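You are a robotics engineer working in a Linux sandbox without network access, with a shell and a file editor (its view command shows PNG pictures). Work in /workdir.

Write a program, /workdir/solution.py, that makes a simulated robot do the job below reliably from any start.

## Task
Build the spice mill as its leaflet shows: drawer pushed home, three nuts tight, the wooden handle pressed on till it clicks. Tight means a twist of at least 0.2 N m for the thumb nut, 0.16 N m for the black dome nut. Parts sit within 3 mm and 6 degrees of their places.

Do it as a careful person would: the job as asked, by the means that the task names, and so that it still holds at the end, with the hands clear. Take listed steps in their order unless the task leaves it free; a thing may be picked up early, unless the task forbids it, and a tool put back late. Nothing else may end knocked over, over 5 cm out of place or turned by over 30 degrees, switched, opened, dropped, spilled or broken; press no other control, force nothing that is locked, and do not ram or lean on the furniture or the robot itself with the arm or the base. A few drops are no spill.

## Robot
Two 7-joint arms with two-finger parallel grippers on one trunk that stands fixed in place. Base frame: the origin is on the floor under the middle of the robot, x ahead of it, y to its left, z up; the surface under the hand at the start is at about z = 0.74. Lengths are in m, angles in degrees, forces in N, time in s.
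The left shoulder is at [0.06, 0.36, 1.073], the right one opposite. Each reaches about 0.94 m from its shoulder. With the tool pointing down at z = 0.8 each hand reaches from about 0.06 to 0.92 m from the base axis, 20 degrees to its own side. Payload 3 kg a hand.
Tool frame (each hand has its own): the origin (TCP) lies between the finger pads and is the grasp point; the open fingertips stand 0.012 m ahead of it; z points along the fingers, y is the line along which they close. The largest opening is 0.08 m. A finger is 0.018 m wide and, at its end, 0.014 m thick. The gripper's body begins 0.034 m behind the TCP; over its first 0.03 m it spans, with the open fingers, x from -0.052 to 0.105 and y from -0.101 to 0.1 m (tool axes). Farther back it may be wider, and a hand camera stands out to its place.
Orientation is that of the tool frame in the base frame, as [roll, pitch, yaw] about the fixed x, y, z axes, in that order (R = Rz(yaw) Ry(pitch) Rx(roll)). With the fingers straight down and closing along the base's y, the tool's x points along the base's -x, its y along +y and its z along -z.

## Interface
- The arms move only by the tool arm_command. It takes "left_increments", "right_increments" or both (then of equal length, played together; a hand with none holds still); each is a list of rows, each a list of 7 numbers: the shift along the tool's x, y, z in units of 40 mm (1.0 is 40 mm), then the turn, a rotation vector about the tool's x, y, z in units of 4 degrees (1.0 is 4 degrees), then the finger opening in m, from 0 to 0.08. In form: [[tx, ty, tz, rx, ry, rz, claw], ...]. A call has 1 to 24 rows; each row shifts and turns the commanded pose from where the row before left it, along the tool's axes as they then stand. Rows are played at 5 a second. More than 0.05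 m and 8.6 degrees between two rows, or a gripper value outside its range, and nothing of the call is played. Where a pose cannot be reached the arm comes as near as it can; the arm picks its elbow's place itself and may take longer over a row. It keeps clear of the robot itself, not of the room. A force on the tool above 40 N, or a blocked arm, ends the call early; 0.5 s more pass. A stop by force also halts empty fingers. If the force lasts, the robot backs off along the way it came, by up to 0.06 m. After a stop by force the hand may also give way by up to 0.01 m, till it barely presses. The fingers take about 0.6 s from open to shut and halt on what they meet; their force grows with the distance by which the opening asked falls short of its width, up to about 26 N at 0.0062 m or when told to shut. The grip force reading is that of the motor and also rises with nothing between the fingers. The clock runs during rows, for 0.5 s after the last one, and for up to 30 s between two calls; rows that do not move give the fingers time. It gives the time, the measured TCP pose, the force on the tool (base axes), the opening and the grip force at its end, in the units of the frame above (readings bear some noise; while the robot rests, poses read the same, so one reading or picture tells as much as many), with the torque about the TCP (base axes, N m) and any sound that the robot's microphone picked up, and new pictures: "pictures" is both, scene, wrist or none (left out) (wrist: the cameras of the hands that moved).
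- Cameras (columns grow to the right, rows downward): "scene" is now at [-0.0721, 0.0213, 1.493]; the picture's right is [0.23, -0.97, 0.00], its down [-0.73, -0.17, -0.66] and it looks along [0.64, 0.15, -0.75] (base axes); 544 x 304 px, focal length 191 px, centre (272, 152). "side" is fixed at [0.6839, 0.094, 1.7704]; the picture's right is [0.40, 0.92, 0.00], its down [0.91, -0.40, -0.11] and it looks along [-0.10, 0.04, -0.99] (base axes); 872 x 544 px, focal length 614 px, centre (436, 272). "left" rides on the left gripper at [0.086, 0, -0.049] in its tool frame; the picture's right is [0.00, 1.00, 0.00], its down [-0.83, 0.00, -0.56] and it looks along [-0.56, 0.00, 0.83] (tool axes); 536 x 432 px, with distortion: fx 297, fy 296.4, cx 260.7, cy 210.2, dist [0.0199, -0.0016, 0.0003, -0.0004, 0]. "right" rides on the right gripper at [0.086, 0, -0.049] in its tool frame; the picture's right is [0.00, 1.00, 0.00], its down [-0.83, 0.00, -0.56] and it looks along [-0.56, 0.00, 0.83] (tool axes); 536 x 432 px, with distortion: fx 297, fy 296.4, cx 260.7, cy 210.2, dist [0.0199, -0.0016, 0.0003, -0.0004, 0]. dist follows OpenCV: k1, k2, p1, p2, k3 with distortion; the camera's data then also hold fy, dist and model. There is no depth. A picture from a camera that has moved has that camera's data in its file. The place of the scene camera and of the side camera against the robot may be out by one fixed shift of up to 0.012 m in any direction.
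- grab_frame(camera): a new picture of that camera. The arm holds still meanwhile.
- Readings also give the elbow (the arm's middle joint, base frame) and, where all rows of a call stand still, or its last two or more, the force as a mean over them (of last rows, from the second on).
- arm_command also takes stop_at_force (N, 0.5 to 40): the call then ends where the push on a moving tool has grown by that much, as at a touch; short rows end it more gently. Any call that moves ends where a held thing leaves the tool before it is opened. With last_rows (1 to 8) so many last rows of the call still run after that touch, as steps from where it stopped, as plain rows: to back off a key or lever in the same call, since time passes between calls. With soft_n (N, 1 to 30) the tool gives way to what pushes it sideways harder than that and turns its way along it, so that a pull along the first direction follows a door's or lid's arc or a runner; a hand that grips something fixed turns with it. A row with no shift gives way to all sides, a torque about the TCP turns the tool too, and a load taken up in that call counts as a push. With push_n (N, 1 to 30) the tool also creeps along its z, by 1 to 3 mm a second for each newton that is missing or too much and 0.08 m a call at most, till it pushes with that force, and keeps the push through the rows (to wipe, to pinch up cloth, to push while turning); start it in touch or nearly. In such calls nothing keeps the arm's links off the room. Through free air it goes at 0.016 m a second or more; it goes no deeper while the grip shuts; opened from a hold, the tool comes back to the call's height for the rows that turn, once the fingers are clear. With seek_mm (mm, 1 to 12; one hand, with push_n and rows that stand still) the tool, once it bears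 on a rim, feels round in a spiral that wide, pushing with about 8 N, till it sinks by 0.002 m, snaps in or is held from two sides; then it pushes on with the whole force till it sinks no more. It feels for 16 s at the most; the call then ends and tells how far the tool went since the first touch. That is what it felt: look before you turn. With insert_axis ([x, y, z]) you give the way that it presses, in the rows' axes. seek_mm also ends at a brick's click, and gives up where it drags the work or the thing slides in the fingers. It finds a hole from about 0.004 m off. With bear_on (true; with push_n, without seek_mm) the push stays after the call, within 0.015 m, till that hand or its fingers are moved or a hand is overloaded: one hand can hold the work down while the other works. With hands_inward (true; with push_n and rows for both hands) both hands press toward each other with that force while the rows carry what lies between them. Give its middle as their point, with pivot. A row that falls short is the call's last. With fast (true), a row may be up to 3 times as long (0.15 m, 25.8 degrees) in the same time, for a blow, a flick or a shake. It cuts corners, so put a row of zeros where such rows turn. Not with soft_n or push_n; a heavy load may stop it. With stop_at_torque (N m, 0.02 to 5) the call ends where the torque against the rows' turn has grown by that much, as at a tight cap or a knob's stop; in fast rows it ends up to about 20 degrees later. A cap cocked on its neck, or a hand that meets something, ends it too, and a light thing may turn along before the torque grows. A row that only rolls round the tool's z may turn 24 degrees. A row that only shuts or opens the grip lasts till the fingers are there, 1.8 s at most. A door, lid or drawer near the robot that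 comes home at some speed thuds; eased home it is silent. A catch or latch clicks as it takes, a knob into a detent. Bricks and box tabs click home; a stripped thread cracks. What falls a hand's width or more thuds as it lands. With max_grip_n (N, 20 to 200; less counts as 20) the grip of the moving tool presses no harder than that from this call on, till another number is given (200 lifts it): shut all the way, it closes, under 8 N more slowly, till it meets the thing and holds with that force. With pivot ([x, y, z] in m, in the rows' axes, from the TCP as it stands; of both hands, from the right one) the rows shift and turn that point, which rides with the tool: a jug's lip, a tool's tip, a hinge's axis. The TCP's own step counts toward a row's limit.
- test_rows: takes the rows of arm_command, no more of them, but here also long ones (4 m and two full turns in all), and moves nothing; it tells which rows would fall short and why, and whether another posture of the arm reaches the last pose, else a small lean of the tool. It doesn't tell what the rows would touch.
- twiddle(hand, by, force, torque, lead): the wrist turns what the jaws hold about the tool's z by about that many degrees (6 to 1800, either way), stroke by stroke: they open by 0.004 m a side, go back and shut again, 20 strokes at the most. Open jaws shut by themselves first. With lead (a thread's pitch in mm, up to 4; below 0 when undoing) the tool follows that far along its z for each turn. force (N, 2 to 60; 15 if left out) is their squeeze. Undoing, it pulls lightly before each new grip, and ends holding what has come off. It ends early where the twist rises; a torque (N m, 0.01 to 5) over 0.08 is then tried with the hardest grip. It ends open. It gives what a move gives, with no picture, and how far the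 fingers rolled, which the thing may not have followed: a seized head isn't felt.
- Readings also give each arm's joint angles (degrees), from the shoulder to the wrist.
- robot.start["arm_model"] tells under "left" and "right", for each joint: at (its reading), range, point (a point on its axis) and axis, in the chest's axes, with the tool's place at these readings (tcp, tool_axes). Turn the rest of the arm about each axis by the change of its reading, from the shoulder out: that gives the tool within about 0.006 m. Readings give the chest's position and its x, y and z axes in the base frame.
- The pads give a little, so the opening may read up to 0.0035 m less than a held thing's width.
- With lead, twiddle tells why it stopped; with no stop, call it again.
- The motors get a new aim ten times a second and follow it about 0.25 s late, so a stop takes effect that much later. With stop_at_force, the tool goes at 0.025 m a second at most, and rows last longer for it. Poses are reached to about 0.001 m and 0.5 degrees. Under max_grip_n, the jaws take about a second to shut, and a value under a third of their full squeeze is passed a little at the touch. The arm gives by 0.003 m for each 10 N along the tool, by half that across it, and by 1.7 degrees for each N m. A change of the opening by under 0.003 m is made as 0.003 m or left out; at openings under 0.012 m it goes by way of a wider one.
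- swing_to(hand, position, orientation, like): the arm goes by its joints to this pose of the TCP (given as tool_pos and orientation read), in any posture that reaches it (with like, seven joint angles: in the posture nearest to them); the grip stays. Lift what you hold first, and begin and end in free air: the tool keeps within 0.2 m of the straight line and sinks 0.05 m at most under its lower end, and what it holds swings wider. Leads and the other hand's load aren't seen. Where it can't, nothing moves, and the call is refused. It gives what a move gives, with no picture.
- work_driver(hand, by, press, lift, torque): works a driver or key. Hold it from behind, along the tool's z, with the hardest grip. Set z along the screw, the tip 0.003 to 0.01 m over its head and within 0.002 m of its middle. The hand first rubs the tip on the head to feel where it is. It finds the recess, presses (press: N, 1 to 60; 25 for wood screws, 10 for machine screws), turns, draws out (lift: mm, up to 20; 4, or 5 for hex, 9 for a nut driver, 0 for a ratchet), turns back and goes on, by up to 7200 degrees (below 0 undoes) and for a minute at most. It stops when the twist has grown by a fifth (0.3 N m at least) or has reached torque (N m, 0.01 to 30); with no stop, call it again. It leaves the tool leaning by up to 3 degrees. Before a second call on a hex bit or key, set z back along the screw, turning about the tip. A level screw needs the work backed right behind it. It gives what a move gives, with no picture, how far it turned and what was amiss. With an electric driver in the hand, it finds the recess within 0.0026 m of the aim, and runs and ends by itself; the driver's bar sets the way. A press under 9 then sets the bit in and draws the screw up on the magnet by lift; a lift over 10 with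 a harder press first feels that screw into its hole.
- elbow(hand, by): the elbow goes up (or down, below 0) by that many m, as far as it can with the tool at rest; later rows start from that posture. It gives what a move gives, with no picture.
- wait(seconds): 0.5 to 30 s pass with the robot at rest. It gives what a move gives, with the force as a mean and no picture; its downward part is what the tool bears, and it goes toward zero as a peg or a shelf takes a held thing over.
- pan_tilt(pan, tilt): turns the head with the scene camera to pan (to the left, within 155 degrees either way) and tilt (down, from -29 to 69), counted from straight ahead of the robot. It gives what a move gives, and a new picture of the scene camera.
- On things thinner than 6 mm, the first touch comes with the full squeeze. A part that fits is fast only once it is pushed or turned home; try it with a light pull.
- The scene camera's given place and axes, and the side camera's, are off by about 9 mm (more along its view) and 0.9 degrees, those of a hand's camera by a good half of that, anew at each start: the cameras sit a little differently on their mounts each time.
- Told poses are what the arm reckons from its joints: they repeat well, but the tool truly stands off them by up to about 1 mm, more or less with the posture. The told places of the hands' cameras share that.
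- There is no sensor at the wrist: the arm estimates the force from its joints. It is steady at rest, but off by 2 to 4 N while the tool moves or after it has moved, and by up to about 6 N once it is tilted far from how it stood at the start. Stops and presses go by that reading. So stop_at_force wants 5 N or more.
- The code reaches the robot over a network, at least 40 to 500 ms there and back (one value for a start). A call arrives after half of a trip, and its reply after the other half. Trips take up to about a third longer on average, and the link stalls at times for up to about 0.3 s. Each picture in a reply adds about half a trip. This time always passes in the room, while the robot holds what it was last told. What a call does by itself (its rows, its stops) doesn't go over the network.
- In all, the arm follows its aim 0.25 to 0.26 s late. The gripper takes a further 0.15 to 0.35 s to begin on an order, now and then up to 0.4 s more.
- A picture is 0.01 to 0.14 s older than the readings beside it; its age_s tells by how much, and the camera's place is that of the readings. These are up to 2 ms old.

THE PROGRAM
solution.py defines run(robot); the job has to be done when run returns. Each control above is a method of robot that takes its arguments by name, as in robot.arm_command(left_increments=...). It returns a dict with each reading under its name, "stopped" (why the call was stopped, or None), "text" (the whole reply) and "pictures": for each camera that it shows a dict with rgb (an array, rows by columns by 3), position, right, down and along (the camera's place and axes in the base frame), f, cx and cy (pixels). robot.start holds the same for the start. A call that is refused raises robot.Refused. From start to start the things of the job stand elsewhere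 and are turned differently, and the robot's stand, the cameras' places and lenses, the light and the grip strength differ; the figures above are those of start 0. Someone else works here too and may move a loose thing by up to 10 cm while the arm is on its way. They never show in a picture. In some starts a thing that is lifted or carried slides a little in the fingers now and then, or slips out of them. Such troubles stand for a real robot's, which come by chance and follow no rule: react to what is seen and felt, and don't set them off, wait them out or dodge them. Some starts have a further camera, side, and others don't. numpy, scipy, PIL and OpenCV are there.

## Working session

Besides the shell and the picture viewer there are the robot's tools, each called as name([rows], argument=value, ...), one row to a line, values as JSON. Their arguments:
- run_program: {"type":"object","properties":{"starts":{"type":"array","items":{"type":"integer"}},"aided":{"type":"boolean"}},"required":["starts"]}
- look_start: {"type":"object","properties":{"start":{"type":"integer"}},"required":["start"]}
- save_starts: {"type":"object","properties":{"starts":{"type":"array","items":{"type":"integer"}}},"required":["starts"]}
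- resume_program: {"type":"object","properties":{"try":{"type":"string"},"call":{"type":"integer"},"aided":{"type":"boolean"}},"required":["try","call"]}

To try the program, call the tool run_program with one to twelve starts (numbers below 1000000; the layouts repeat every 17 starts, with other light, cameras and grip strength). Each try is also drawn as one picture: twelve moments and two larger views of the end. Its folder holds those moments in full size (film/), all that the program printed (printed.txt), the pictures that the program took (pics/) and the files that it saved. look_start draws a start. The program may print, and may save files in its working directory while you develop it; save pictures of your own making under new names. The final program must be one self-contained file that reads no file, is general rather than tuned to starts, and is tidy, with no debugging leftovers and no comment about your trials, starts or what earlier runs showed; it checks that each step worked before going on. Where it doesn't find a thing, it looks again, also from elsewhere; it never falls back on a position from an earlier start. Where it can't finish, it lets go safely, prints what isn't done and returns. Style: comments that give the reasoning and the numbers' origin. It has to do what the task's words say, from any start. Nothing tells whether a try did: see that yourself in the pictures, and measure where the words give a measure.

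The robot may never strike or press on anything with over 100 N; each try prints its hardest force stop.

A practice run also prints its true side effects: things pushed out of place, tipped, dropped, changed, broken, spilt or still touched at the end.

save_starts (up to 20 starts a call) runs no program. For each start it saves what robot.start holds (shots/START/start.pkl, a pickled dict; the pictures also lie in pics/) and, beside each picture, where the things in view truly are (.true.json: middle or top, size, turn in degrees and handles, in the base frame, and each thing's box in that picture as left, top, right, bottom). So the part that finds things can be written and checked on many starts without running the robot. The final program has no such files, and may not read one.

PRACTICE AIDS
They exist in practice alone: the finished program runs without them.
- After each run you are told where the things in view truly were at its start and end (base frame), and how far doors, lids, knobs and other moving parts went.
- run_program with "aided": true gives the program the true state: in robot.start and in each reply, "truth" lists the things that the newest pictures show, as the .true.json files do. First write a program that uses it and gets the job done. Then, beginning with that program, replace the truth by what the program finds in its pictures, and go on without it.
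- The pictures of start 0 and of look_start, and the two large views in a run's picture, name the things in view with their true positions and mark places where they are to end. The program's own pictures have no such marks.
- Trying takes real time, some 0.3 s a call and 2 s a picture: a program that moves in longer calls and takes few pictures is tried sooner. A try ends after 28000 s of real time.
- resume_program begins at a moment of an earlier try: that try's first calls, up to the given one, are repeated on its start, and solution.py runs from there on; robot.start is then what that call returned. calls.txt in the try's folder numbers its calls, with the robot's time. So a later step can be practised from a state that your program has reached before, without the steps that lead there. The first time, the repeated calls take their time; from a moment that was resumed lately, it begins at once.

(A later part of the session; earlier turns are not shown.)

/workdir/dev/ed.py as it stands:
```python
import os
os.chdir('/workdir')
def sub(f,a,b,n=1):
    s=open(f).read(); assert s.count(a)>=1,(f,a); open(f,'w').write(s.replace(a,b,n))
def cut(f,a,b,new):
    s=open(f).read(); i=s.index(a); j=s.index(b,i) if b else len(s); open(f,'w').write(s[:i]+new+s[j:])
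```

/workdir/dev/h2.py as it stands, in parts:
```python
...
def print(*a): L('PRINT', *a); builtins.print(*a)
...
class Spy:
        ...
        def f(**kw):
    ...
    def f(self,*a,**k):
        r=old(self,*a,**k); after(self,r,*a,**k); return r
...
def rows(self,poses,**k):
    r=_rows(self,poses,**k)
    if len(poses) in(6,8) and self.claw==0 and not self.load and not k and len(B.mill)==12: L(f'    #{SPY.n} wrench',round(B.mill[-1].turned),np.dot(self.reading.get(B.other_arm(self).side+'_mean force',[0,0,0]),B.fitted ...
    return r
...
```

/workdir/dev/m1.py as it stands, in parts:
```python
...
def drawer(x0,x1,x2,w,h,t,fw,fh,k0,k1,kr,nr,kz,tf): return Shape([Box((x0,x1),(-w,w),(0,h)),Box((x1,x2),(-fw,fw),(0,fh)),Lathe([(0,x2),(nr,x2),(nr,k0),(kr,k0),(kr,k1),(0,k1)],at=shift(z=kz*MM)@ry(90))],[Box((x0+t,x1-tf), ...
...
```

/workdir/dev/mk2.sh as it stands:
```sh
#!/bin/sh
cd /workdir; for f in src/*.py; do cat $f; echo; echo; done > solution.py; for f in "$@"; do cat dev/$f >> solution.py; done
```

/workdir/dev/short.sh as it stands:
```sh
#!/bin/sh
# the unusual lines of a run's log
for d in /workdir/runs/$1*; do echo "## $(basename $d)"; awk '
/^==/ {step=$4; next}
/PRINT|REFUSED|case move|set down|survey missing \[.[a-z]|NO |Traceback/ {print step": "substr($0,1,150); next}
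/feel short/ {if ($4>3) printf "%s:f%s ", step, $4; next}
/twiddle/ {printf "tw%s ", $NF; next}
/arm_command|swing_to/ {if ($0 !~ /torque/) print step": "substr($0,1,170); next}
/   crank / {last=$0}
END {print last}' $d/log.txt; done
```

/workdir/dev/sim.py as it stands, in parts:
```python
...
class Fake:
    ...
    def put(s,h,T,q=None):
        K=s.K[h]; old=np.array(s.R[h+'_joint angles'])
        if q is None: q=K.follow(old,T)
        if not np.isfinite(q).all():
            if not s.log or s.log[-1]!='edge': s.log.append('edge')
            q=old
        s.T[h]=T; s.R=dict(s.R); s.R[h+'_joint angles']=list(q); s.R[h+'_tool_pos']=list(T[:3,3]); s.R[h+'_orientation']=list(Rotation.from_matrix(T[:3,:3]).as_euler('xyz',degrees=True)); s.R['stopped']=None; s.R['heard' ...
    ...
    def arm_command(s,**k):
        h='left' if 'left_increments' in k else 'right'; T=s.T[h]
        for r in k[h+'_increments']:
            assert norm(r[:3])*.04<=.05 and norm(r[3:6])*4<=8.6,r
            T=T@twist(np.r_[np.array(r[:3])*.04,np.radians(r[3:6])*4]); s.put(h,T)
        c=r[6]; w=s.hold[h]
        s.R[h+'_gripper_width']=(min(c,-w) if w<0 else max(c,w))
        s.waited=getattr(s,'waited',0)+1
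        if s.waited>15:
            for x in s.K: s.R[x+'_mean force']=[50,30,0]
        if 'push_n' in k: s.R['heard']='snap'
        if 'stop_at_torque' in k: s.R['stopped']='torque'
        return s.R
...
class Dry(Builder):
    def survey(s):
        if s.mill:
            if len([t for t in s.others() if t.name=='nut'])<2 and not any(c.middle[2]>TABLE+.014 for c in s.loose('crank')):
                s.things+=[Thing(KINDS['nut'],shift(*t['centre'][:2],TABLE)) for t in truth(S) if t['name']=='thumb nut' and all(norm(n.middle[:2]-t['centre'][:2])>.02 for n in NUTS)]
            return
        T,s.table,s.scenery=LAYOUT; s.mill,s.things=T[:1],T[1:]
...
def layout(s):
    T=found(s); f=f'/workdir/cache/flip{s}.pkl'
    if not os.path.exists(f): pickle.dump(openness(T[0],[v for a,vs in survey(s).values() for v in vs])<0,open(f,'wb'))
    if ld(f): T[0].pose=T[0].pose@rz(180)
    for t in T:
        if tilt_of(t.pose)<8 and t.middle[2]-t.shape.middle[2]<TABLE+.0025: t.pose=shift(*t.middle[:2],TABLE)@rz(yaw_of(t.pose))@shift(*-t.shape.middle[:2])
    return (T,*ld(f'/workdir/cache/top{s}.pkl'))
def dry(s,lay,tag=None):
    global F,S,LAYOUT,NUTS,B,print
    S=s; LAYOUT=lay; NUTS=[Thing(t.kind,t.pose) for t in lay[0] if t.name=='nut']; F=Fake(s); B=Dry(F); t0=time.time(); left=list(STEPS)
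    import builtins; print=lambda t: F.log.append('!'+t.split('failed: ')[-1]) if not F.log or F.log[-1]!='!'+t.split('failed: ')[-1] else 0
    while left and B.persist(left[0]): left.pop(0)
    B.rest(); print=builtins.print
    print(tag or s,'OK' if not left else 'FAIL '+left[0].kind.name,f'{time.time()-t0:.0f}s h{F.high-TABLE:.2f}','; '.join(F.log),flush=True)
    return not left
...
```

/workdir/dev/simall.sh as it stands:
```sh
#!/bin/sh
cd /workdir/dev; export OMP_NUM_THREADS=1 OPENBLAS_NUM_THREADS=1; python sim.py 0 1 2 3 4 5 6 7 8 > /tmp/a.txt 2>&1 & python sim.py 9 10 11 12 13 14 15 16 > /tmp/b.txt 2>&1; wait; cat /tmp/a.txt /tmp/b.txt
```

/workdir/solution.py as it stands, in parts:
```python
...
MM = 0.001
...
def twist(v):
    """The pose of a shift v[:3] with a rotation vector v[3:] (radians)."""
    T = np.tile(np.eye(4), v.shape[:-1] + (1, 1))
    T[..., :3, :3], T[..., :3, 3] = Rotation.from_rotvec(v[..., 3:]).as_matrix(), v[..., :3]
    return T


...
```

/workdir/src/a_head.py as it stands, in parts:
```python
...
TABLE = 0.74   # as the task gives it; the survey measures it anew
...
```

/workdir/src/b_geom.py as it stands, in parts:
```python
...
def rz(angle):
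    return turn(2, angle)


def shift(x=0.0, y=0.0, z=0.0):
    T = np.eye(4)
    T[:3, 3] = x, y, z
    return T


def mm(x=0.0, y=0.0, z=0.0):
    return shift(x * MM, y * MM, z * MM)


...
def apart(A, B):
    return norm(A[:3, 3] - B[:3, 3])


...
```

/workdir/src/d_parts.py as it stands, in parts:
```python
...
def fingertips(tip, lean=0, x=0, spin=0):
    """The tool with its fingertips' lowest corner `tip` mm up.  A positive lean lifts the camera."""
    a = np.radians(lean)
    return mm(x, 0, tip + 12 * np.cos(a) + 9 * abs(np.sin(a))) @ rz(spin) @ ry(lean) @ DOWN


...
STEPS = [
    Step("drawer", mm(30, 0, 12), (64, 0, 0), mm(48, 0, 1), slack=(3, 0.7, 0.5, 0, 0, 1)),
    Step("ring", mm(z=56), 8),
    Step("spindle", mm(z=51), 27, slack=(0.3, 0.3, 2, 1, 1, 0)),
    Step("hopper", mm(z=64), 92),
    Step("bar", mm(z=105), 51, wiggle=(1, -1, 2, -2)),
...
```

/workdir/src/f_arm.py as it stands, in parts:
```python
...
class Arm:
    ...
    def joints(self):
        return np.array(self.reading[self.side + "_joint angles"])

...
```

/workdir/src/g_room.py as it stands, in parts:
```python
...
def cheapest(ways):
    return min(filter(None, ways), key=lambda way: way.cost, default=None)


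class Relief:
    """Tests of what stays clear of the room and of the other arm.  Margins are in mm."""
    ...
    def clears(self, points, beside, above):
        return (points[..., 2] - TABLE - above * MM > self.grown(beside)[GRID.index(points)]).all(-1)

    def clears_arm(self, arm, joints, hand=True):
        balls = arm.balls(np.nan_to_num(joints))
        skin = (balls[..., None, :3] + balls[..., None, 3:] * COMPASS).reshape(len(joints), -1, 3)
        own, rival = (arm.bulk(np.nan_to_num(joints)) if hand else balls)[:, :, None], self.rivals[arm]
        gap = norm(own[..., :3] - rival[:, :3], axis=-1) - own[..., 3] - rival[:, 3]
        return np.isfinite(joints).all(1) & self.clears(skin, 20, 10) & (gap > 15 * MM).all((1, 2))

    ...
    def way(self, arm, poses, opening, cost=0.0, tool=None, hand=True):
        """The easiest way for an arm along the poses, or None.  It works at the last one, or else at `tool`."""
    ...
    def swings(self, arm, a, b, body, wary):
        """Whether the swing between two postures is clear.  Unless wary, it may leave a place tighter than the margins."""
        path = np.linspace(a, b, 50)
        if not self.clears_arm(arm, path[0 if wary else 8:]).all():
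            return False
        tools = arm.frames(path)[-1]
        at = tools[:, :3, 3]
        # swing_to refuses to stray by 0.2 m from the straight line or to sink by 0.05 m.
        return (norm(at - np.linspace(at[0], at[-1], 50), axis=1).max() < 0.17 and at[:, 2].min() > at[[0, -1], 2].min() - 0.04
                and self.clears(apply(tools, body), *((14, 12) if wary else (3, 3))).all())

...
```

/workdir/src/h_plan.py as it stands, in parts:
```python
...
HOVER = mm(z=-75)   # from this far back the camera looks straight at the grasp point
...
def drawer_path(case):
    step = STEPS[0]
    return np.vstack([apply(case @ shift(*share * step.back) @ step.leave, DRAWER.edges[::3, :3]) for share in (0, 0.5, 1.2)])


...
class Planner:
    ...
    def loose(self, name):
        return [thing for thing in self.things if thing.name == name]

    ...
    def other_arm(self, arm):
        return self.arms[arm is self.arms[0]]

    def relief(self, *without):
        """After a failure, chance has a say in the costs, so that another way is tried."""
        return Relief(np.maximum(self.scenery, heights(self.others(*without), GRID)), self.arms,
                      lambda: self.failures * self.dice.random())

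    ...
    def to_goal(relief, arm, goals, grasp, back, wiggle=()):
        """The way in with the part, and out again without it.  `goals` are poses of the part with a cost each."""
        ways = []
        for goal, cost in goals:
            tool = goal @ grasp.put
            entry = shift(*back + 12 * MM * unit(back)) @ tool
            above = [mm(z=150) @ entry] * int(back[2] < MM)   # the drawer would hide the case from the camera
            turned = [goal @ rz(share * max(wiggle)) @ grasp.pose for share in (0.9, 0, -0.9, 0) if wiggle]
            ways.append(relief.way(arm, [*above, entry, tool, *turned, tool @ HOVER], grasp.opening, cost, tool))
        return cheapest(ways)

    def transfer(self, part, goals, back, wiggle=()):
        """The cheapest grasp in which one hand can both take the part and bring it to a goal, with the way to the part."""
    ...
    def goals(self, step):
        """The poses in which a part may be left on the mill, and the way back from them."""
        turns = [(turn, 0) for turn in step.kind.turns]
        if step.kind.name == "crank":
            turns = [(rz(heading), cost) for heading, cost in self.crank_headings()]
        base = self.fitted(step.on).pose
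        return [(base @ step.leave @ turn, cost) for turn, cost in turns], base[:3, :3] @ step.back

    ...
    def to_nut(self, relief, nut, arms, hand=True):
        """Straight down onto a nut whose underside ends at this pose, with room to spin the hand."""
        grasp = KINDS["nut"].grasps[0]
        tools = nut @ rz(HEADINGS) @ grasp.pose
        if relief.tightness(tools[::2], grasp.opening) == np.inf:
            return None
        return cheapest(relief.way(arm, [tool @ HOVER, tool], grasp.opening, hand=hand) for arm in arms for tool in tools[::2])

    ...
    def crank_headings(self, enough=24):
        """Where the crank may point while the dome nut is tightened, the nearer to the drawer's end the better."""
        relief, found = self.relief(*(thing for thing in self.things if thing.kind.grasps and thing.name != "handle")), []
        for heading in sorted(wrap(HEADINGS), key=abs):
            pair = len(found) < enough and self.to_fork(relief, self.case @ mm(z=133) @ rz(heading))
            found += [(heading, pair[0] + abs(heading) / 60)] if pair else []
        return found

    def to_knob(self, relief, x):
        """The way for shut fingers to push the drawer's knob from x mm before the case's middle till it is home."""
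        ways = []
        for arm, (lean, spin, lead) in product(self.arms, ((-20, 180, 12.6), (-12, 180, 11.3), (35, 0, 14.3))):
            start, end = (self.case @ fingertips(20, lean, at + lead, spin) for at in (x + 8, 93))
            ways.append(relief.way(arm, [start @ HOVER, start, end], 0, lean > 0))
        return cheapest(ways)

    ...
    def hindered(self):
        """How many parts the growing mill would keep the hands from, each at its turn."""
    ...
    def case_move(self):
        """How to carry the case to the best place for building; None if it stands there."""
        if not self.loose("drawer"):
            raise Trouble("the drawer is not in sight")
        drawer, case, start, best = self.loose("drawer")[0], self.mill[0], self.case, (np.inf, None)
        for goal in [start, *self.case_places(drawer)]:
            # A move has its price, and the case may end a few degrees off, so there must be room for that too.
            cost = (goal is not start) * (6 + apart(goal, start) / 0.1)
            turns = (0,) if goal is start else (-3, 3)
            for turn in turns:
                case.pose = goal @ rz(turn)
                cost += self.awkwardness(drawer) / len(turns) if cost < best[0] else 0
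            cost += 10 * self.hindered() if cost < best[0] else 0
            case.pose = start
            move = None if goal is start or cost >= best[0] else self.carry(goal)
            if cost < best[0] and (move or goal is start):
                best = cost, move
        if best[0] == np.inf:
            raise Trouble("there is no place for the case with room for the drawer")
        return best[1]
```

```bash
cd /workdir/dev && sed -i "s/s.R\[x+'_mean force'\]=\[50,30,0\]/s.R[x+'_mean force']=[50,30*(-1)**s.waited,0]/" sim.py && cat > s2.py <<'EOF'
exec(open('sim.py').read().split("if __name__")[0])
def comps(B,drawer):
    self=B
    if not self.relief(drawer, self.mill[0]).clears(drawer_path(self.case), 8, 4): return 'path'
    relief, (goals, back) = self.relief(drawer), self.goals(STEPS[0])
    ways = [self.to_knob(relief, 143), *(self.to_nut(relief, self.case @ mm(x, 0, 113), self.arms) for x in (64, -64)),
                cheapest(self.to_goal(relief, arm, goals, grasp, back) for grasp in drawer.kind.grasps for arm in self.arms)]
    return ' '.join(f'{w.arm.side[0]}{w.cost:.1f}' if w else '-' for w in ways)+f' {[(int(h),round(float(c),1)) for h,c in self.crank_headings(4)]} direct {bool(self.transfer(drawer, goals, back))} hind {self.hindered()}'
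for spec in sys.argv[1:]:
    s,*P=spec.split(','); s=int(s); S=s; LAYOUT=layout(s); F=Fake(s); B=Dry(F); B.survey(); d=B.loose('drawer')[0]
    print(s,'start',comps(B,d))
    for k in range(0,len(P),3):
        for t in -3,0,3:
            B.mill[0].pose=shift(float(P[k]),float(P[k+1]),TABLE)@rz(float(P[k+2])+t); print(P[k:k+3],t,comps(B,d))
EOF
python s2.py 6,.495,.09,75,.495,.09,-45 11,.48,.225,15 10,.57,.18,-105 0,.6,.12,-105
```

```text
6 start - l0.1 l0.2 - [(45, 1.6), (60, 1.9), (-60, 2.1), (75, 2.2)] direct False hind 0
['.495', '.09', '75'] -3 l2.4 l0.1 r0.2 l0.9 [(0, 1.0), (15, 1.5), (-15, 1.1), (30, 4.3)] direct False hind 0
['.495', '.09', '75'] 0 - r0.3 l0.2 l0.9 [(0, 1.0), (15, 1.7), (-15, 1.1), (30, 2.8)] direct False hind 0
['.495', '.09', '75'] 3 l2.4 l0.1 r0.2 l1.0 [(0, 1.0), (15, 3.5), (-15, 1.2), (30, 2.2)] direct False hind 0
['.495', '.09', '-45'] -3 r2.6 l0.1 l0.1 r1.1 [(0, 1.9), (15, 2.6), (-15, 1.4), (-30, 2.9)] direct False hind 1
['.495', '.09', '-45'] 0 r2.6 l0.2 l0.1 r1.1 [(0, 1.0), (-15, 2.2), (-30, 2.0), (-45, 3.2)] direct False hind 1
['.495', '.09', '-45'] 3 r2.6 l0.1 l0.2 r1.1 [(0, 1.9), (-15, 1.3), (-30, 2.8), (-45, 2.3)] direct False hind 0
11 start path
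['.48', '.225', '15'] -3 l2.5 l0.2 r0.4 l1.0 [(30, 1.5), (45, 2.2), (-60, 4.8), (-75, 3.0)] direct True hind 0
['.48', '.225', '15'] 0 - l0.0 r0.4 l0.9 [(15, 1.7), (30, 1.5), (45, 2.2), (-60, 2.7)] direct True hind 0
['.48', '.225', '15'] 3 l2.4 l0.3 l0.3 l0.9 [(15, 1.5), (30, 1.5), (45, 2.2), (-60, 5.4)] direct True hind 0
10 start path
['.57', '.18', '-105'] -3 r2.5 l0.1 l0.1 r1.0 [(0, 2.2), (15, 1.9), (-15, 4.8), (30, 2.0)] direct True hind 0
['.57', '.18', '-105'] 0 - l0.1 l0.1 r1.0 [(0, 2.0), (15, 1.9), (-15, 3.8), (30, 1.8)] direct True hind 0
['.57', '.18', '-105'] 3 r2.5 l0.1 l0.1 r1.0 [(0, 2.0), (15, 1.8), (-15, 3.1), (30, 1.8)] direct True hind 0
0 start path
['.6', '.12', '-105'] -3 r2.4 l0.1 l0.1 r0.9 [(0, 1.8), (15, 1.7), (-15, 3.1), (30, 1.8)] direct False hind 0
['.6', '.12', '-105'] 0 - l0.1 l0.1 r0.9 [(0, 1.7), (15, 1.7), (-15, 2.7), (30, 1.6)] direct False hind 0
['.6', '.12', '-105'] 3 r2.4 l0.2 l0.1 r0.9 [(0, 1.6), (15, 2.2), (-15, 2.4), (30, 1.5)] direct True hind 0
```

```bash
cd /workdir/dev && cat > e1.py <<'EOF'
exec(open('/workdir/dev/ed.py').read())
cut('src/h_plan.py','        for arm, (lean, spin, lead) in product','        return cheapest(ways)\n\n    def awk','''        for arm, (lean, spin) in product(self.arms, ((-26, 180), (-21, 180), (52, 0))):
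            lead = 12 * abs(np.sin(np.radians(lean))) + 9 * np.cos(np.radians(lean))   # of the fingertips' front corner
            start, end = (self.case @ fingertips(20, lean, at + lead, spin) for at in (x + 8, 93))
            ways.append(relief.way(arm, [start @ HOVER, start, end], 0, lean > 0))
''')
sub('src/h_plan.py','(6 + apart(goal, start) / 0.1)','(9 + apart(goal, start) / 0.1)')
sub('src/h_plan.py','cost += 10 * self.hindered()','cost += 12 * self.hindered()')
EOF
python e1.py; python s2.py 6,.495,.09,75 11,.48,.225,15 0,.6,.12,-105; timeout 570 sh simall.sh | cut -c1-250
```

```text
6 start - l0.1 l0.2 - [(45, 1.6), (60, 1.9), (-60, 2.1), (75, 2.2)] direct False hind 0
['.495', '.09', '75'] -3 l0.9 l0.1 r0.2 l0.9 [(0, 1.0), (15, 1.5), (-15, 1.1), (30, 4.3)] direct False hind 0
['.495', '.09', '75'] 0 l2.4 r0.3 l0.2 l0.9 [(0, 1.0), (15, 1.7), (-15, 1.1), (30, 2.8)] direct False hind 0
['.495', '.09', '75'] 3 l2.4 l0.1 r0.2 l1.0 [(0, 1.0), (15, 3.5), (-15, 1.2), (30, 2.2)] direct False hind 0
11 start path
['.48', '.225', '15'] -3 l1.0 l0.2 r0.4 l1.0 [(30, 1.5), (45, 2.2), (-60, 4.8), (-75, 3.0)] direct True hind 0
['.48', '.225', '15'] 0 l1.0 l0.0 r0.4 l0.9 [(15, 1.7), (30, 1.5), (45, 2.2), (-60, 2.7)] direct True hind 0
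['.48', '.225', '15'] 3 l1.0 l0.3 l0.3 l0.9 [(15, 1.5), (30, 1.5), (45, 2.2), (-60, 5.4)] direct True hind 0
0 start path
['.6', '.12', '-105'] -3 r1.2 l0.1 l0.1 r0.9 [(0, 1.8), (15, 1.7), (-15, 3.1), (30, 1.8)] direct False hind 0
['.6', '.12', '-105'] 0 r1.2 l0.1 l0.1 r0.9 [(0, 1.7), (15, 1.7), (-15, 2.7), (30, 1.6)] direct False hind 0
['.6', '.12', '-105'] 3 r1.1 l0.2 l0.1 r0.9 [(0, 1.6), (15, 2.2), (-15, 2.4), (30, 1.5)] direct True hind 0
Still running in the background as job /tmp/bash_jobs.1000/52e01dc2a118 (pid 8415).
```

```bash
sleep 100; pgrep -f sim.py; cat /tmp/a.txt /tmp/b.txt | cut -c1-250
```

```text
0 OK 134s h0.29 case [0.58 0.08] -80 -> [0.6  0.12] -135; ASIDE crank [0.37 0.13]; az60; az-0
1 OK 34s h0.31 ASIDE drawer [ 0.32 -0.02]; az30; ASIDE handle [ 0.4  -0.11]; az0
2 OK 25s h0.27 edge; az15; az-0
3 OK 63s h0.26 ASIDE drawer [0.32 0.07]; ASIDE crank [0.42 0.03]; az30; az0
4 OK 28s h0.29 edge; ASIDE drawer [0.34 0.13]; az60; az-0
5 OK 97s h0.26 case [ 0.51 -0.02] 1 -> [ 0.47 -0.04] -60; via1; az30; az-0
6 OK 100s h0.28 case [0.55 0.09] 6 -> [0.47 0.12] 60; ASIDE drawer [ 0.39 -0.12]; edge; az-30; edge; az0
9 OK 106s h0.32 case [0.62 0.1 ] -115 -> [0.59 0.11] -90; az30; az0
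10 FAIL dome 155s h0.29 case [0.58 0.18] -96 -> [0.57 0.18] -105; ASIDE crank [0.44 0.08]; !the left arm finds no clear way.; !The left arm stays where it is: the left arm finds no clear way.
11 OK 100s h0.28 case [0.55 0.23] 20 -> [0.48 0.23] 15; az30; edge; az0
12 OK 24s h0.31 ASIDE drawer [0.34 0.02]; via1; az-105; az-0; via1
13 OK 24s h0.26 ASIDE drawer [0.61 0.07]; edge; az-30; az-0
14 OK 80s h0.29 case [0.63 0.18] 0 -> [0.59 0.2 ] -60; ASIDE drawer [0.38 0.13]; via2; via1; via1; edge; az-30; az-0
15 OK 28s h0.27 edge; ASIDE crank [0.66 0.14]; !no nut is in sight.; edge; via1; edge; via1; az45; az0
```

```bash
cd /workdir/dev && cat > s3.py <<'EOF'
exec(open('sim.py').read().split("if __name__")[0])
import traceback,builtins
_r=Relief.route
def route(s,arm,joints,goal,body):
    try: return _r(s,arm,joints,goal,body)
    except Trouble:
        builtins.print([f.name for f in traceback.extract_stack()[-6:]],arm.side,'from',arm.tool[:3,3].round(2),arm.joints.round(),'to',goal[:3,3].round(2),joints.round(),'az',B.crank_heading, 'other',B.other_arm(arm).tool[:3,3].round(2),B.other_arm(arm).joints.round(),
            'self ok',s.clears_arm(arm,arm.joints[None]),s.clears_arm(arm,arm.joints[None],False),'goal ok',s.clears_arm(arm,joints[None]),s.clears_arm(arm,joints[None],False)); raise
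Relief.route=route
for a in sys.argv[1:]: dry(int(a),layout(int(a)))
EOF
export OMP_NUM_THREADS=1; (python s3.py 10 > /tmp/a.txt 2>&1 & python s3.py 7 8 16 > /tmp/b.txt 2>&1; wait); cat /tmp/a.txt /tmp/b.txt | cut -c1-500
```

```text
['persist', 'build', 'tighten_dome', 'park', 'travel', 'route'] left from [0.57 0.18 0.97] [ 96.  79. -99. 120.  76.  92. -15.] to [0.3  0.36 1.15] [  1. -61.  -1. 155.  -1.  86.   1.] az 30.000000000000004 other [0.59 0.09 0.87] [  -2.   53.   35.   96.   71.   57. -139.] self ok [False] [False] goal ok [ True] [ True]
['build', 'tighten_dome', 'go', 'park', 'travel', 'route'] left from [0.57 0.18 0.97] [ 96.  79. -99. 120.  76.  92. -15.] to [0.3  0.36 1.15] [  1. -61.  -1. 155.  -1.  86.   1.] az 30.000000000000004 other [0.61 0.04 0.88] [  -5.   49.   31.   99.   70.   63. -139.] self ok [False] [False] goal ok [ True] [ True]
['<module>', 'dry', 'rest', 'park', 'travel', 'route'] left from [0.57 0.18 0.97] [ 96.  79. -99. 120.  76.  92. -15.] to [0.3  0.36 1.15] [  1. -61.  -1. 155.  -1.  86.   1.] az 30.000000000000004 other [0.61 0.04 0.88] [  -5.   49.   31.   99.   70.   63. -139.] self ok [False] [False] goal ok [ True] [ True]
10 FAIL dome 150s h0.29 case [0.58 0.18] -96 -> [0.57 0.18] -105; ASIDE crank [0.44 0.08]; !the left arm finds no clear way.; !The left arm stays where it is: the left arm finds no clear way.
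7 OK 100s h0.32 case [0.73 0.12] -13 -> [0.69 0.14] -120; az45; az-0
8 OK 98s h0.32 case [0.6  0.12] -86 -> [0.57 0.09] -150; via1; az-90; ASIDE handle [0.4  0.09]; via1; az-0
16 OK 71s h0.26 case [0.63 0.22] 96 -> [0.6  0.29] -105; ASIDE crank [ 0.45 -0.04]; !no nut is in sight.; az30; az-0
```

```bash
cd /workdir/dev && cat > e1.py <<'EOF'
exec(open('/workdir/dev/ed.py').read())
sub('src/g_room.py','def clears_arm(self, arm, joints, hand=True):','def clears_arm(self, arm, joints, hand=True, margin=20):')
sub('src/g_room.py','self.clears(skin, 20, 10) & (gap > 15 * MM).all((1, 2))','self.clears(skin, margin, margin / 2) & (gap > 0.75 * margin * MM).all((1, 2))')
sub('src/g_room.py','''        if not self.clears_arm(arm, path[0 if wary else 8:]).all():''','''        if not (self.clears_arm(arm, path) if wary else self.clears_arm(arm, path[8:], margin=2)).all():''')
sub('dev/sim.py','''T=T@twist(np.r_[np.array(r[:3])*.04,np.radians(r[3:6])*4]); s.put(h,T)''','''T=T@twist(np.r_[np.array(r[:3])*.04,np.radians(r[3:6])*4]); q=np.array(s.R[h+'_joint angles']); q[6]+=s.K[h].signs[6]*r[5]*4
            s.put(h,T,q if norm(r[:5])<.01 and abs(q[6]+45)<160 else None)''')
sub('dev/h2.py','round(self.joints[6]))','self.joints.round().astype(int).tolist())')
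EOF
python e1.py; sh mk2.sh h2.py; python -c "import ast;ast.parse(open('/workdir/solution.py').read())"
```

```text
(no output)
```

run_program(starts=[17,32,27], aided=true)

```text
start 17: the program ran to its end; ended at 1269 s after 591 calls; force stops 0; side effects: none; picture: runs/034_start17/film.png
truly, at the start (base frame, m): mill case middle [0.585, 0.084, 0.802], turned -80.0 degrees; mill drawer middle [0.514, -0.1, 0.758], turned 93.0 degrees; grinding ring middle [0.689, 0.303, 0.751], turned -73.0 degrees; mill spindle middle [0.728, 0.156, 0.792], turned 79.0 degrees; copper hopper middle [0.43, 0.184, 0.76], turned 43.0 degrees; bridge bar middle [0.641, -0.142, 0.758], turned -91.0 degrees; nylon washer middle [0.757, -0.115, 0.756], turned -91.0 degrees; steel collar middle [0.751, 0.425, 0.748], turned -64.0 degrees; red crank middle [0.777, -0.14, 0.762], turned -122.0 degrees; thumb nut middle [0.577, 0.236, 0.747], turned 72.0 degrees; thumb nut middle [0.47, 0.429, 0.747], turned -26.0 degrees; black dome nut middle [0.659, 0.378, 0.751], turned -41.0 degrees; wooden crank handle middle [0.717, 0.056, 0.753], turned 128.0 degrees; brass post middle [0.5, -0.319, 0.787], turned -90.0 degrees; mill parts rest middle [0.696, -0.143, 0.747], turned -91.0 degrees; brass post middle [0.5, -0.363, 0.787], turned -90.0 degrees
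truly, at the end (base frame, m): mill case middle [0.601, 0.119, 0.802], turned -135.0 degrees; mill drawer middle [0.578, 0.098, 0.77], turned -135.0 degrees; grinding ring middle [0.601, 0.12, 0.807], turned 150.0 degrees; mill spindle middle [0.601, 0.12, 0.843], turned 80.0 degrees; copper hopper middle [0.602, 0.119, 0.824], turned 42.0 degrees; bridge bar middle [0.602, 0.119, 0.849], turned 45.0 degrees; nylon washer middle [0.602, 0.119, 0.855], turned -60.0 degrees; steel collar middle [0.602, 0.12, 0.865], turned -108.0 degrees; red crank middle [0.778, -0.142, 0.757], turned -123.0 degrees; thumb nut middle [0.646, 0.164, 0.86], turned 52.0 degrees; thumb nut middle [0.556, 0.075, 0.86], turned -125.0 degrees; black dome nut middle [0.659, 0.378, 0.751], turned -41.0 degrees; wooden crank handle middle [0.717, 0.056, 0.753], turned 128.0 degrees; brass post middle [0.5, -0.363, 0.787], turned -90.0 degrees; brass post middle [0.5, -0.319, 0.787], turned -90.0 degrees; brass post middle [0.5, -0.407, 0.787], turned -90.0 degrees
Attempt 1 at the ring failed: the ring does not go on.
Attempt 1 at the bar failed: the bar slipped out of the fingers.
Attempt 1 at the crank failed: the fingers did not close on the crank.
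Attempt 2 at the crank failed: the fingers did not close on the crank.
Attempt 3 at the crank failed: no hand can get at the crank.
Attempt 4 at the crank failed: no hand can get at the crank.
Not done: crank, dome, handle 591 calls, t=1269, cpu 272

start 32: the program ran to its end; ended at 1366 s after 557 calls; force stops 0; side effects: none; picture: runs/034_start32/film.png
truly, at the start (base frame, m): mill case middle [0.464, 0.091, 0.802], turned -95.0 degrees; mill drawer middle [0.451, -0.132, 0.758], turned -158.0 degrees; grinding ring middle [0.577, 0.301, 0.751], turned 113.0 degrees; mill spindle middle [0.513, 0.43, 0.792], turned -72.0 degrees; copper hopper middle [0.629, 0.167, 0.76], turned 127.0 degrees; bridge bar middle [0.603, -0.081, 0.758], turned -66.0 degrees; nylon washer middle [0.696, -0.006, 0.756], turned -66.0 degrees; steel collar middle [0.428, 0.269, 0.748], turned 100.0 degrees; red crank middle [0.788, 0.021, 0.761], turned -93.0 degrees; thumb nut middle [0.781, 0.06, 0.747], turned 108.0 degrees; thumb nut middle [0.668, 0.454, 0.747], turned 85.0 degrees; black dome nut middle [0.763, 0.388, 0.751], turned -156.0 degrees; wooden crank handle middle [0.764, 0.167, 0.753], turned -34.0 degrees; spindle holder middle [0.505, 0.35, 0.749], turned -90.0 degrees; mill parts rest middle [0.653, -0.058, 0.747], turned -66.0 degrees; brass post middle [0.5, -0.319, 0.787], turned -90.0 degrees
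truly, at the end (base frame, m): mill case middle [0.464, 0.092, 0.802], turned -96.0 degrees; mill drawer middle [0.461, 0.062, 0.77], turned -96.0 degrees; grinding ring middle [0.464, 0.092, 0.807], turned 48.0 degrees; mill spindle middle [0.464, 0.093, 0.843], turned -97.0 degrees; copper hopper middle [0.465, 0.091, 0.824], turned 92.0 degrees; bridge bar middle [0.464, 0.092, 0.849], turned 84.0 degrees; nylon washer middle [0.464, 0.092, 0.855], turned -70.0 degrees; steel collar middle [0.464, 0.092, 0.865], turned 36.0 degrees; red crank middle [0.461, 0.054, 0.883], turned -94.0 degrees; thumb nut middle [0.47, 0.155, 0.86], turned 9.0 degrees; thumb nut middle [0.458, 0.03, 0.86], turned -45.0 degrees; black dome nut middle [0.464, 0.093, 0.894], turned 132.0 degrees; wooden crank handle middle [0.458, 0.011, 0.894], turned -3.0 degrees; brass post middle [0.5, -0.363, 0.787], turned -90.0 degrees; brass post middle [0.5, -0.319, 0.787], turned -90.0 degrees; brass post middle [0.5, -0.407, 0.787], turned -90.0 degrees
Attempt 1 at the drawer failed: the right arm refused: it found no way there; nothing moved.
Attempt 2 at the drawer failed: the drawer is not home.
Attempt 1 at the nut failed: no nut is in sight.
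The mill is built. 556 calls, t=1366, cpu 139

start 27: the program ran to its end; ended at 1478 s after 550 calls; force stops 0; side effects: none; picture: runs/034_start27/film.png
truly, at the start (base frame, m): mill case middle [0.577, 0.184, 0.802], turned -96.0 degrees; mill drawer middle [0.34, 0.087, 0.758], turned 112.0 degrees; grinding ring middle [0.71, 0.331, 0.751], turned 123.0 degrees; mill spindle middle [0.617, 0.504, 0.792], turned 145.0 degrees; copper hopper middle [0.592, 0.41, 0.76], turned -92.0 degrees; bridge bar middle [0.608, 0.002, 0.758], turned -106.0 degrees; nylon washer middle [0.726, 0.0, 0.756], turned -106.0 degrees; steel collar middle [0.679, 0.462, 0.748], turned -19.0 degrees; red crank middle [0.751, -0.017, 0.762], turned -117.0 degrees; thumb nut middle [0.694, 0.398, 0.747], turned 58.0 degrees; thumb nut middle [0.449, 0.221, 0.747], turned -169.0 degrees; black dome nut middle [0.679, 0.163, 0.751], turned -123.0 degrees; wooden crank handle middle [0.486, 0.336, 0.753], turned -123.0 degrees; mill parts rest middle [0.661, -0.013, 0.747], turned -106.0 degrees; spindle holder middle [0.505, 0.45, 0.749], turned -90.0 degrees; brass post middle [0.5, -0.219, 0.787], turned -90.0 degrees
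truly, at the end (base frame, m): mill case middle [0.568, 0.193, 0.802], turned -106.0 degrees; mill drawer middle [0.561, 0.163, 0.77], turned -106.0 degrees; grinding ring middle [0.567, 0.193, 0.807], turned 62.0 degrees; mill spindle middle [0.569, 0.193, 0.843], turned 165.0 degrees; copper hopper middle [0.568, 0.193, 0.824], turned -109.0 degrees; bridge bar middle [0.568, 0.193, 0.849], turned -106.0 degrees; nylon washer middle [0.568, 0.193, 0.855], turned -35.0 degrees; steel collar middle [0.569, 0.192, 0.865], turned -52.0 degrees; red crank middle [0.558, 0.156, 0.883], turned -106.0 degrees; thumb nut middle [0.585, 0.253, 0.86], turned 38.0 degrees; thumb nut middle [0.551, 0.132, 0.86], turned 155.0 degrees; black dome nut middle [0.569, 0.193, 0.894], turned -18.0 degrees; wooden crank handle middle [0.546, 0.114, 0.896], turned 45.0 degrees; brass post middle [0.5, -0.351, 0.787], turned -90.0 degrees; brass post middle [0.5, -0.307, 0.787], turned -90.0 degrees; brass post middle [0.5, -0.263, 0.787], turned -90.0 degrees
Attempt 1 at the handle failed: the mill is not where it was.
Attempt 2 at the handle failed: the handle stands 4 mm too high.
Attempt 3 at the handle failed: the crank does not show on the mill.
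Attempt 4 at the handle failed: no handle is in sight.
Not done: handle 550 calls, t=1478, cpu 173
```

```bash
cd /workdir; sh dev/short.sh 034; grep -h wrench runs/034_start32/log.txt | cut -c1-80 | tail -16; grep -h "case moved" runs/034*/log.txt
```

```text
## 034_start17
drawer:   case move (array([0.6 , 0.12]), -135, 'right')
drawer:   case moved [0.601 0.12 ] -135.4
drawer:   case move None
drawer:f59.0 ring:f8.8 ring:f8.7 ring:f8.6 ring:f8.7 ring:f8.7 ring:f8.6 ring:f8.3 ring:f8.7 ring:f8.5 ring:f8.2 ring:f8.5 ring:f8.4 ring:f8.3 ring:f8.1 ring:f8.1 ring:f7.9 ring:f8.0 ring:f7.9 ring: PRINT Attempt 1 at the ring failed: the ring does not go on.
ring:   #206 survey missing ['ring'] [0.602 0.119] -135
ring:f8.3 ring:   #212 set down
spindle:f4.7 spindle:f4.4 bar:     #272 arm_command left [-1.6, 2.2, 0.1] stopped in row 5 (left hand): the held thing left the tool; the commanded pose is now the measured one  
bar: PRINT Attempt 1 at the bar failed: the bar slipped out of the fingers.
tw1080.0 tw960.0 tw193.0 nut:f6.6 nut:f6.2 tw1060.0 tw900.0 tw208.0 crank: PRINT Attempt 1 at the crank failed: the fingers did not close on the crank.
crank: PRINT Attempt 2 at the crank failed: the fingers did not close on the crank.
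crank: PRINT Attempt 3 at the crank failed: no hand can get at the crank.
crank: PRINT Attempt 4 at the crank failed: no hand can get at the crank.
crank: PRINT Not done: crank, dome, handle 591 calls, t=1269, cpu 272

## 034_start27
drawer:   case move (array([0.57 , 0.195]), -105, 'left')
drawer:   case moved [0.57  0.194] -104.9
drawer:   case move None
drawer:f67.2 drawer:f3.7 nut:f6.3 tw1080.0 tw930.0 tw135.0 tw970.0 tw930.0 tw288.0 crank:f24.3 crank:f24.2 crank:f25.9 tw1010.0 tw890.0 tw140.0 handle:f14.6 handle:    #388 measure casex13 1v edge 0.31 col 0.10 NO err [0.0, 0.2, -0.0] yaw -1.7 tilt 0/0
handle: PRINT Attempt 1 at the handle failed: the mill is not where it was.
handle: PRINT Attempt 2 at the handle failed: the handle stands 4 mm too high.
handle:   #485 survey missing ['handle'] [0.569 0.193] -106
handle:    #489 measure crankx1 1v edge 0.10 col 0.51 NO err [2.8, 0.4, -0.6] yaw 2.6 tilt 2/2
handle: PRINT Attempt 3 at the handle failed: the crank does not show on the mill.
handle:   #535 survey missing ['handle'] [0.569 0.194] -106
handle: PRINT Attempt 4 at the handle failed: no handle is in sight.
handle: PRINT Not done: handle 550 calls, t=1478, cpu 173
   crank 0.8 d-s 177 s-c 1 c-m 0
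## 034_start32
:   #46 survey missing ['nut'] [0.464 0.091] -95
drawer:   case move None
drawer: REFUSED swing_to it found no way there; nothing moved
drawer: PRINT Attempt 1 at the drawer failed: the right arm refused: it found no way there; nothing moved.
drawer:   #100 survey missing ['drawer', 'nut'] [0.464 0.09 ] -95
drawer:f7.8 drawer:   #106 set down
drawer:   case move None
drawer:f60.6 drawer:f30.4 drawer:f4.1 drawer:f4.1 drawer:f4.6 drawer:f4.4 drawer:f5.1 drawer: PRINT Attempt 2 at the drawer failed: the drawer is not home.
drawer:   #194 survey missing ['nut'] [0.464 0.093] -95
bar:f20.9 bar:f15.7 bar:f16.5 bar:f16.0 bar:f16.4 tw1080.0 tw950.0 tw135.0 nut:   #317 set down
nut: PRINT Attempt 1 at the nut failed: no nut is in sight.
tw960.0 tw900.0 tw311.0 crank:f9.0 crank:f8.9 crank:f8.9 crank:f8.8 crank:f8.5 tw1050.0 tw900.0 tw90.0 handle:     #550 arm_command right [-4.2, -5.4, 27.2] None snap 
handle: PRINT The mill is built. 556 calls, t=1366, cpu 139
   crank 1.2 d-s -131 s-c -3 c-m 2
    #487 wrench 2040 0.18 [17, 6, 16, 140, -3, 35, 1]
    #488 wrench 2052 0.17 [16, 6, 17, 140, -3, 35, -11]
    #489 wrench 2064 0.16 [15, 6, 18, 140, -4, 35, -23]
    #490 wrench 2076 0.17 [14, 6, 19, 140, -3, 34, -35]
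    #491 wrench 2088 0.17 [14, 6, 20, 140, -3, 35, -47]
    #492 wrench 2100 0.16 [13, 6, 20, 140, -4, 35, -59]
    #493 wrench 2112 0.17 [12, 6, 21, 140, -4, 35, -70]
    #494 wrench 2124 0.16 [11, 6, 22, 140, -4, 35, -82]
    #495 wrench 2136 0.16 [10, 6, 23, 140, -4, 35, -94]
    #496 wrench 2148 0.15 [9, 6, 24, 140, -4, 35, -106]
    #497 wrench 2160 0.13 [8, 6, 25, 140, -5, 35, -118]
    #498 wrench 2172 -0.02 [8, 7, 26, 140, -5, 35, -129]
    #499 wrench 2184 -0.05 [7, 7, 26, 140, -5, 35, -133]
    #500 wrench 2188 -0.07 [7, 7, 26, 140, -5, 35, -137]
    #501 wrench 2192 0.0 [8, 6, 26, 140, -5, 35, -128]
  case moved [0.601 0.12 ] -135.4
  case moved [0.57  0.194] -104.9
```

```bash
cd /workdir && grep -n -E "in hand|took|crank|slip|left the tool" runs/034_start17/log.txt | cut -c1-150; echo; grep -E "in hand|took" runs/034_start32/log.txt | cut -c1-150; sed -n 8,45p runs/034_start32/log.txt | grep -v "in hand\|took\|casex" | cut -c1-130
```

```text
9:  #66 took drawer left lean 20 width 55.9 cost 0.6
11:   #68 in hand [1.0, -0.2, -0.5] [-0.1, 0.2, -0.3] ev 0.36 err [0.2, -0.6, -0.9] yaw 0.0 tilt 0/0
27:  #99 took ring left lean 0 width 43.9 cost 0.2
29:   #103 in hand [-0.9, -0.3, 0.5] [0.0, -0.6, 0.0] ev 0.30 err [1.4, 0.6, -1.6] tilt 0/0
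56:  #218 took ring left lean 0 width 43.9 cost 0.4
58:   #222 in hand [-0.4, -0.2, -1.2] [0.0, 0.6, -0.0] ev 0.16 err [0.6, 0.8, 0.0] tilt 1/0
65:  #234 took spindle left lean 0 width 7.9 cost 0.1
67:   #238 in hand [-0.3, -0.2, 0.1] [-0.0, -0.6, 0.0] ev 0.31 err [2.1, -0.9, -1.0] tilt 1/0
75:  #254 took hopper left lean 36 width 4.8 cost 0.3
77:   #258 in hand [-1.0, -0.4, 0.5] [1.0, 0.8, 0.1] ev 0.50 err [0.8, 0.9, -0.7] tilt 1/1
84:    #272 arm_command left [-1.6, 2.2, 0.1] stopped in row 5 (left hand): the held thing left the tool; the commanded pose is now the measured one  
85:PRINT Attempt 1 at the bar failed: the bar slipped out of the fingers.
90:  #326 took bar right lean 15 width 21.6 cost 0.7
92:   #329 in hand [-0.4, -0.2, 0.8] [0.0, -2.9, 0.0] ev 0.54 err [-0.8, -0.7, -1.1] yaw -0.1 tilt 3/3
99:  #343 took nut left lean 0 width 25.9 cost 1.0
101:   #347 in hand [-0.4, -0.1, 0.1] [0.0, 0.4, -0.0] ev 0.49 err [0.3, 0.3, 0.2] tilt 1/0
117:  #370 took nut left lean 15 width 25.7 cost 0.3
119:   #374 in hand [-0.5, -0.0, -0.2] [0.0, 0.2, -0.0] ev 0.45 err [0.9, 1.0, -0.3] tilt 0/0
137:  #403 took washer right lean 0 width 24.7 cost 1.9
139:   #407 in hand [-1.1, -0.0, -0.3] [0.0, 0.6, 0.0] ev 0.09 err [-2.3, -0.6, -0.8] tilt 1/0
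145:  #422 took collar left lean 0 width 23.8 cost 0.6
147:   #425 in hand [-0.4, -0.1, -0.6] [-0.0, -0.1, 0.0] ev 0.46 err [-0.8, 0.9, -0.5] tilt 0/0
152:== #430 t=990 crank
153:   #434 measure crankx1 1v edge 0.61 col 0.76 ok err [-2.1, -1.1, 1.0] yaw 0.7 tilt 40/38
154:PRINT Attempt 1 at the crank failed: the fingers did not close on the crank.
157:== #488 t=1090 crank
158:   #491 measure crankx1 1v edge 0.29 col 0.43 ok err [-2.0, -0.1, 6.1] yaw -0.5 tilt 44/90
159:PRINT Attempt 2 at the crank failed: the fingers did not close on the crank.
162:== #543 t=1184 crank
163:PRINT Attempt 3 at the crank failed: no hand can get at the crank.
166:== #590 t=1258 crank
167:PRINT Attempt 4 at the crank failed: no hand can get at the crank.
168:PRINT Not done: crank, dome, handle 591 calls, t=1269, cpu 272

  #53 took drawer right lean 20 width 56.2 cost 1.4
  #112 took drawer right lean 20 width 55.8 cost 0.8
   #114 in hand [-0.4, 0.3, -1.8] [0.1, 0.3, 0.2] ev 0.53 err [0.2, 2.6, 0.5] yaw 0.6 tilt 0/0
  #205 took ring left lean 0 width 44.9 cost 0.2
   #208 in hand [-1.0, -0.1, -0.4] [-0.0, -0.8, -0.0] ev 0.22 err [0.3, 0.1, -0.3] tilt 1/0
  #221 took spindle left lean 15 width 7.4 cost 0.4
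   #224 in hand [-0.8, -0.0, -0.5] [-0.3, -0.7, -0.1] ev 0.27 err [-0.0, -0.6, -1.2] tilt 1/0
  #236 took hopper left lean 36 width 5.9 cost 0.2
   #239 in hand [-0.8, 0.2, -0.2] [-0.7, 1.4, -0.1] ev 0.47 err [-0.0, 0.3, -0.9] tilt 1/1
  #254 took bar right lean 15 width 21.8 cost 0.4
   #258 in hand [-0.6, 0.1, -0.3] [0.1, -0.6, -0.3] ev 0.67 err [0.8, 1.7, -0.2] yaw -0.2 tilt 0/0
  #286 took nut left lean 15 width 25.7 cost 0.9
   #289 in hand [-0.1, -0.0, -0.8] [-0.0, 0.3, 0.0] ev 0.49 err [0.3, 0.2, -0.6] tilt 0/0
  #311 took crank left lean 19 width 24.6 cost 0.8
  #373 took nut left lean 15 width 26.1 cost 1.3
   #375 in hand [0.0, 0.0, -0.2] [-0.1, -0.2, 0.0] ev 0.51 err [-0.0, 0.7, 0.2] tilt 0/1
  #397 took washer left lean 0 width 24.6 cost 0.2
   #400 in hand [-0.9, 0.0, 0.1] [-0.0, 0.3, 0.0] ev 0.30 err [-0.0, 0.2, -0.7] tilt 0/0
  #413 took collar left lean 15 width 23.8 cost 0.2
   #416 in hand [-0.4, -0.0, -0.4] [-0.0, 0.2, 0.0] ev 0.19 err [-0.0, 0.4, 0.0] tilt 0/1
  #427 took crank left lean 0 width 23.8 cost 0.1
   #430 in hand [-0.6, 0.1, -0.2] [0.0, -1.2, -0.2] ev 0.62 err [0.8, 0.2, 0.3] yaw 0.1 tilt 1/1
  #459 took dome left lean 0 width 25.0 cost 0.1
   #462 in hand [0.0, -0.1, -0.4] [0.0, 0.0, 0.0] ev 0.27 err [-0.1, 0.2, 0.4] tilt 0/0
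  #535 took handle left lean 26 width 26.5 cost 1.3
   #538 in hand [-0.7, 0.1, -0.6] [0.0, 0.0, -0.0] ev 0.14 err [1.1, 0.1, -0.4] tilt 2/2
  #100 survey missing ['drawer', 'nut'] [0.464 0.09 ] -95
    #103 feel short 7.8
   #106 measure drawerx1 1v edge 0.60 col 0.66 ok err [0.5, 2.5, -0.2] yaw 0.2 tilt 0/0
  #106 set down
== #106 t=165 drawer
  case move None
   #108 measure drawerx1 1v edge 0.61 col 0.67 ok err [0.1, 2.4, -0.2] yaw 0.1 tilt 0/0
    #110 feel short 1.7
    #116 feel short 60.6
    #119 feel short 30.4
    #122 feel short 4.1
   #125 measure drawerx1 1v edge 0.61 col 0.56 ok err [0.5, 1.7, 1.0] yaw 0.9 tilt 0/1
   inspect drawer [50.8, 0.3, 1.2]
   #128 measure drawerx1 1v edge 0.62 col 0.65 ok err [0.5, 0.5, 0.5] yaw 0.8 tilt 0/1
   inspect drawer [51.3, 0.5, 0.8]
    #130 feel short 4.1
   #133 measure drawerx1 1v edge 0.58 col 0.59 ok err [0.1, 1.2, -0.3] yaw 0.1 tilt 0/0
   inspect drawer [2.9, -0.0, -0.1]
    #135 feel short 4.6
   #138 measure drawerx1 1v edge 0.62 col 0.60 ok err [0.2, 1.2, -0.2] yaw 0.3 tilt 0/0
   inspect drawer [3.1, -0.1, 0.1]
    #140 feel short 4.4
   #143 measure drawerx1 1v edge 0.62 col 0.60 ok err [0.2, 0.8, -0.3] yaw 0.2 tilt 0/0
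   inspect drawer [2.9, -0.1, -0.0]
    #145 feel short 5.1
PRINT Attempt 2 at the drawer failed: the drawer is not home.
  #194 survey missing ['nut'] [0.464 0.093] -95
== #194 t=296 drawer
```

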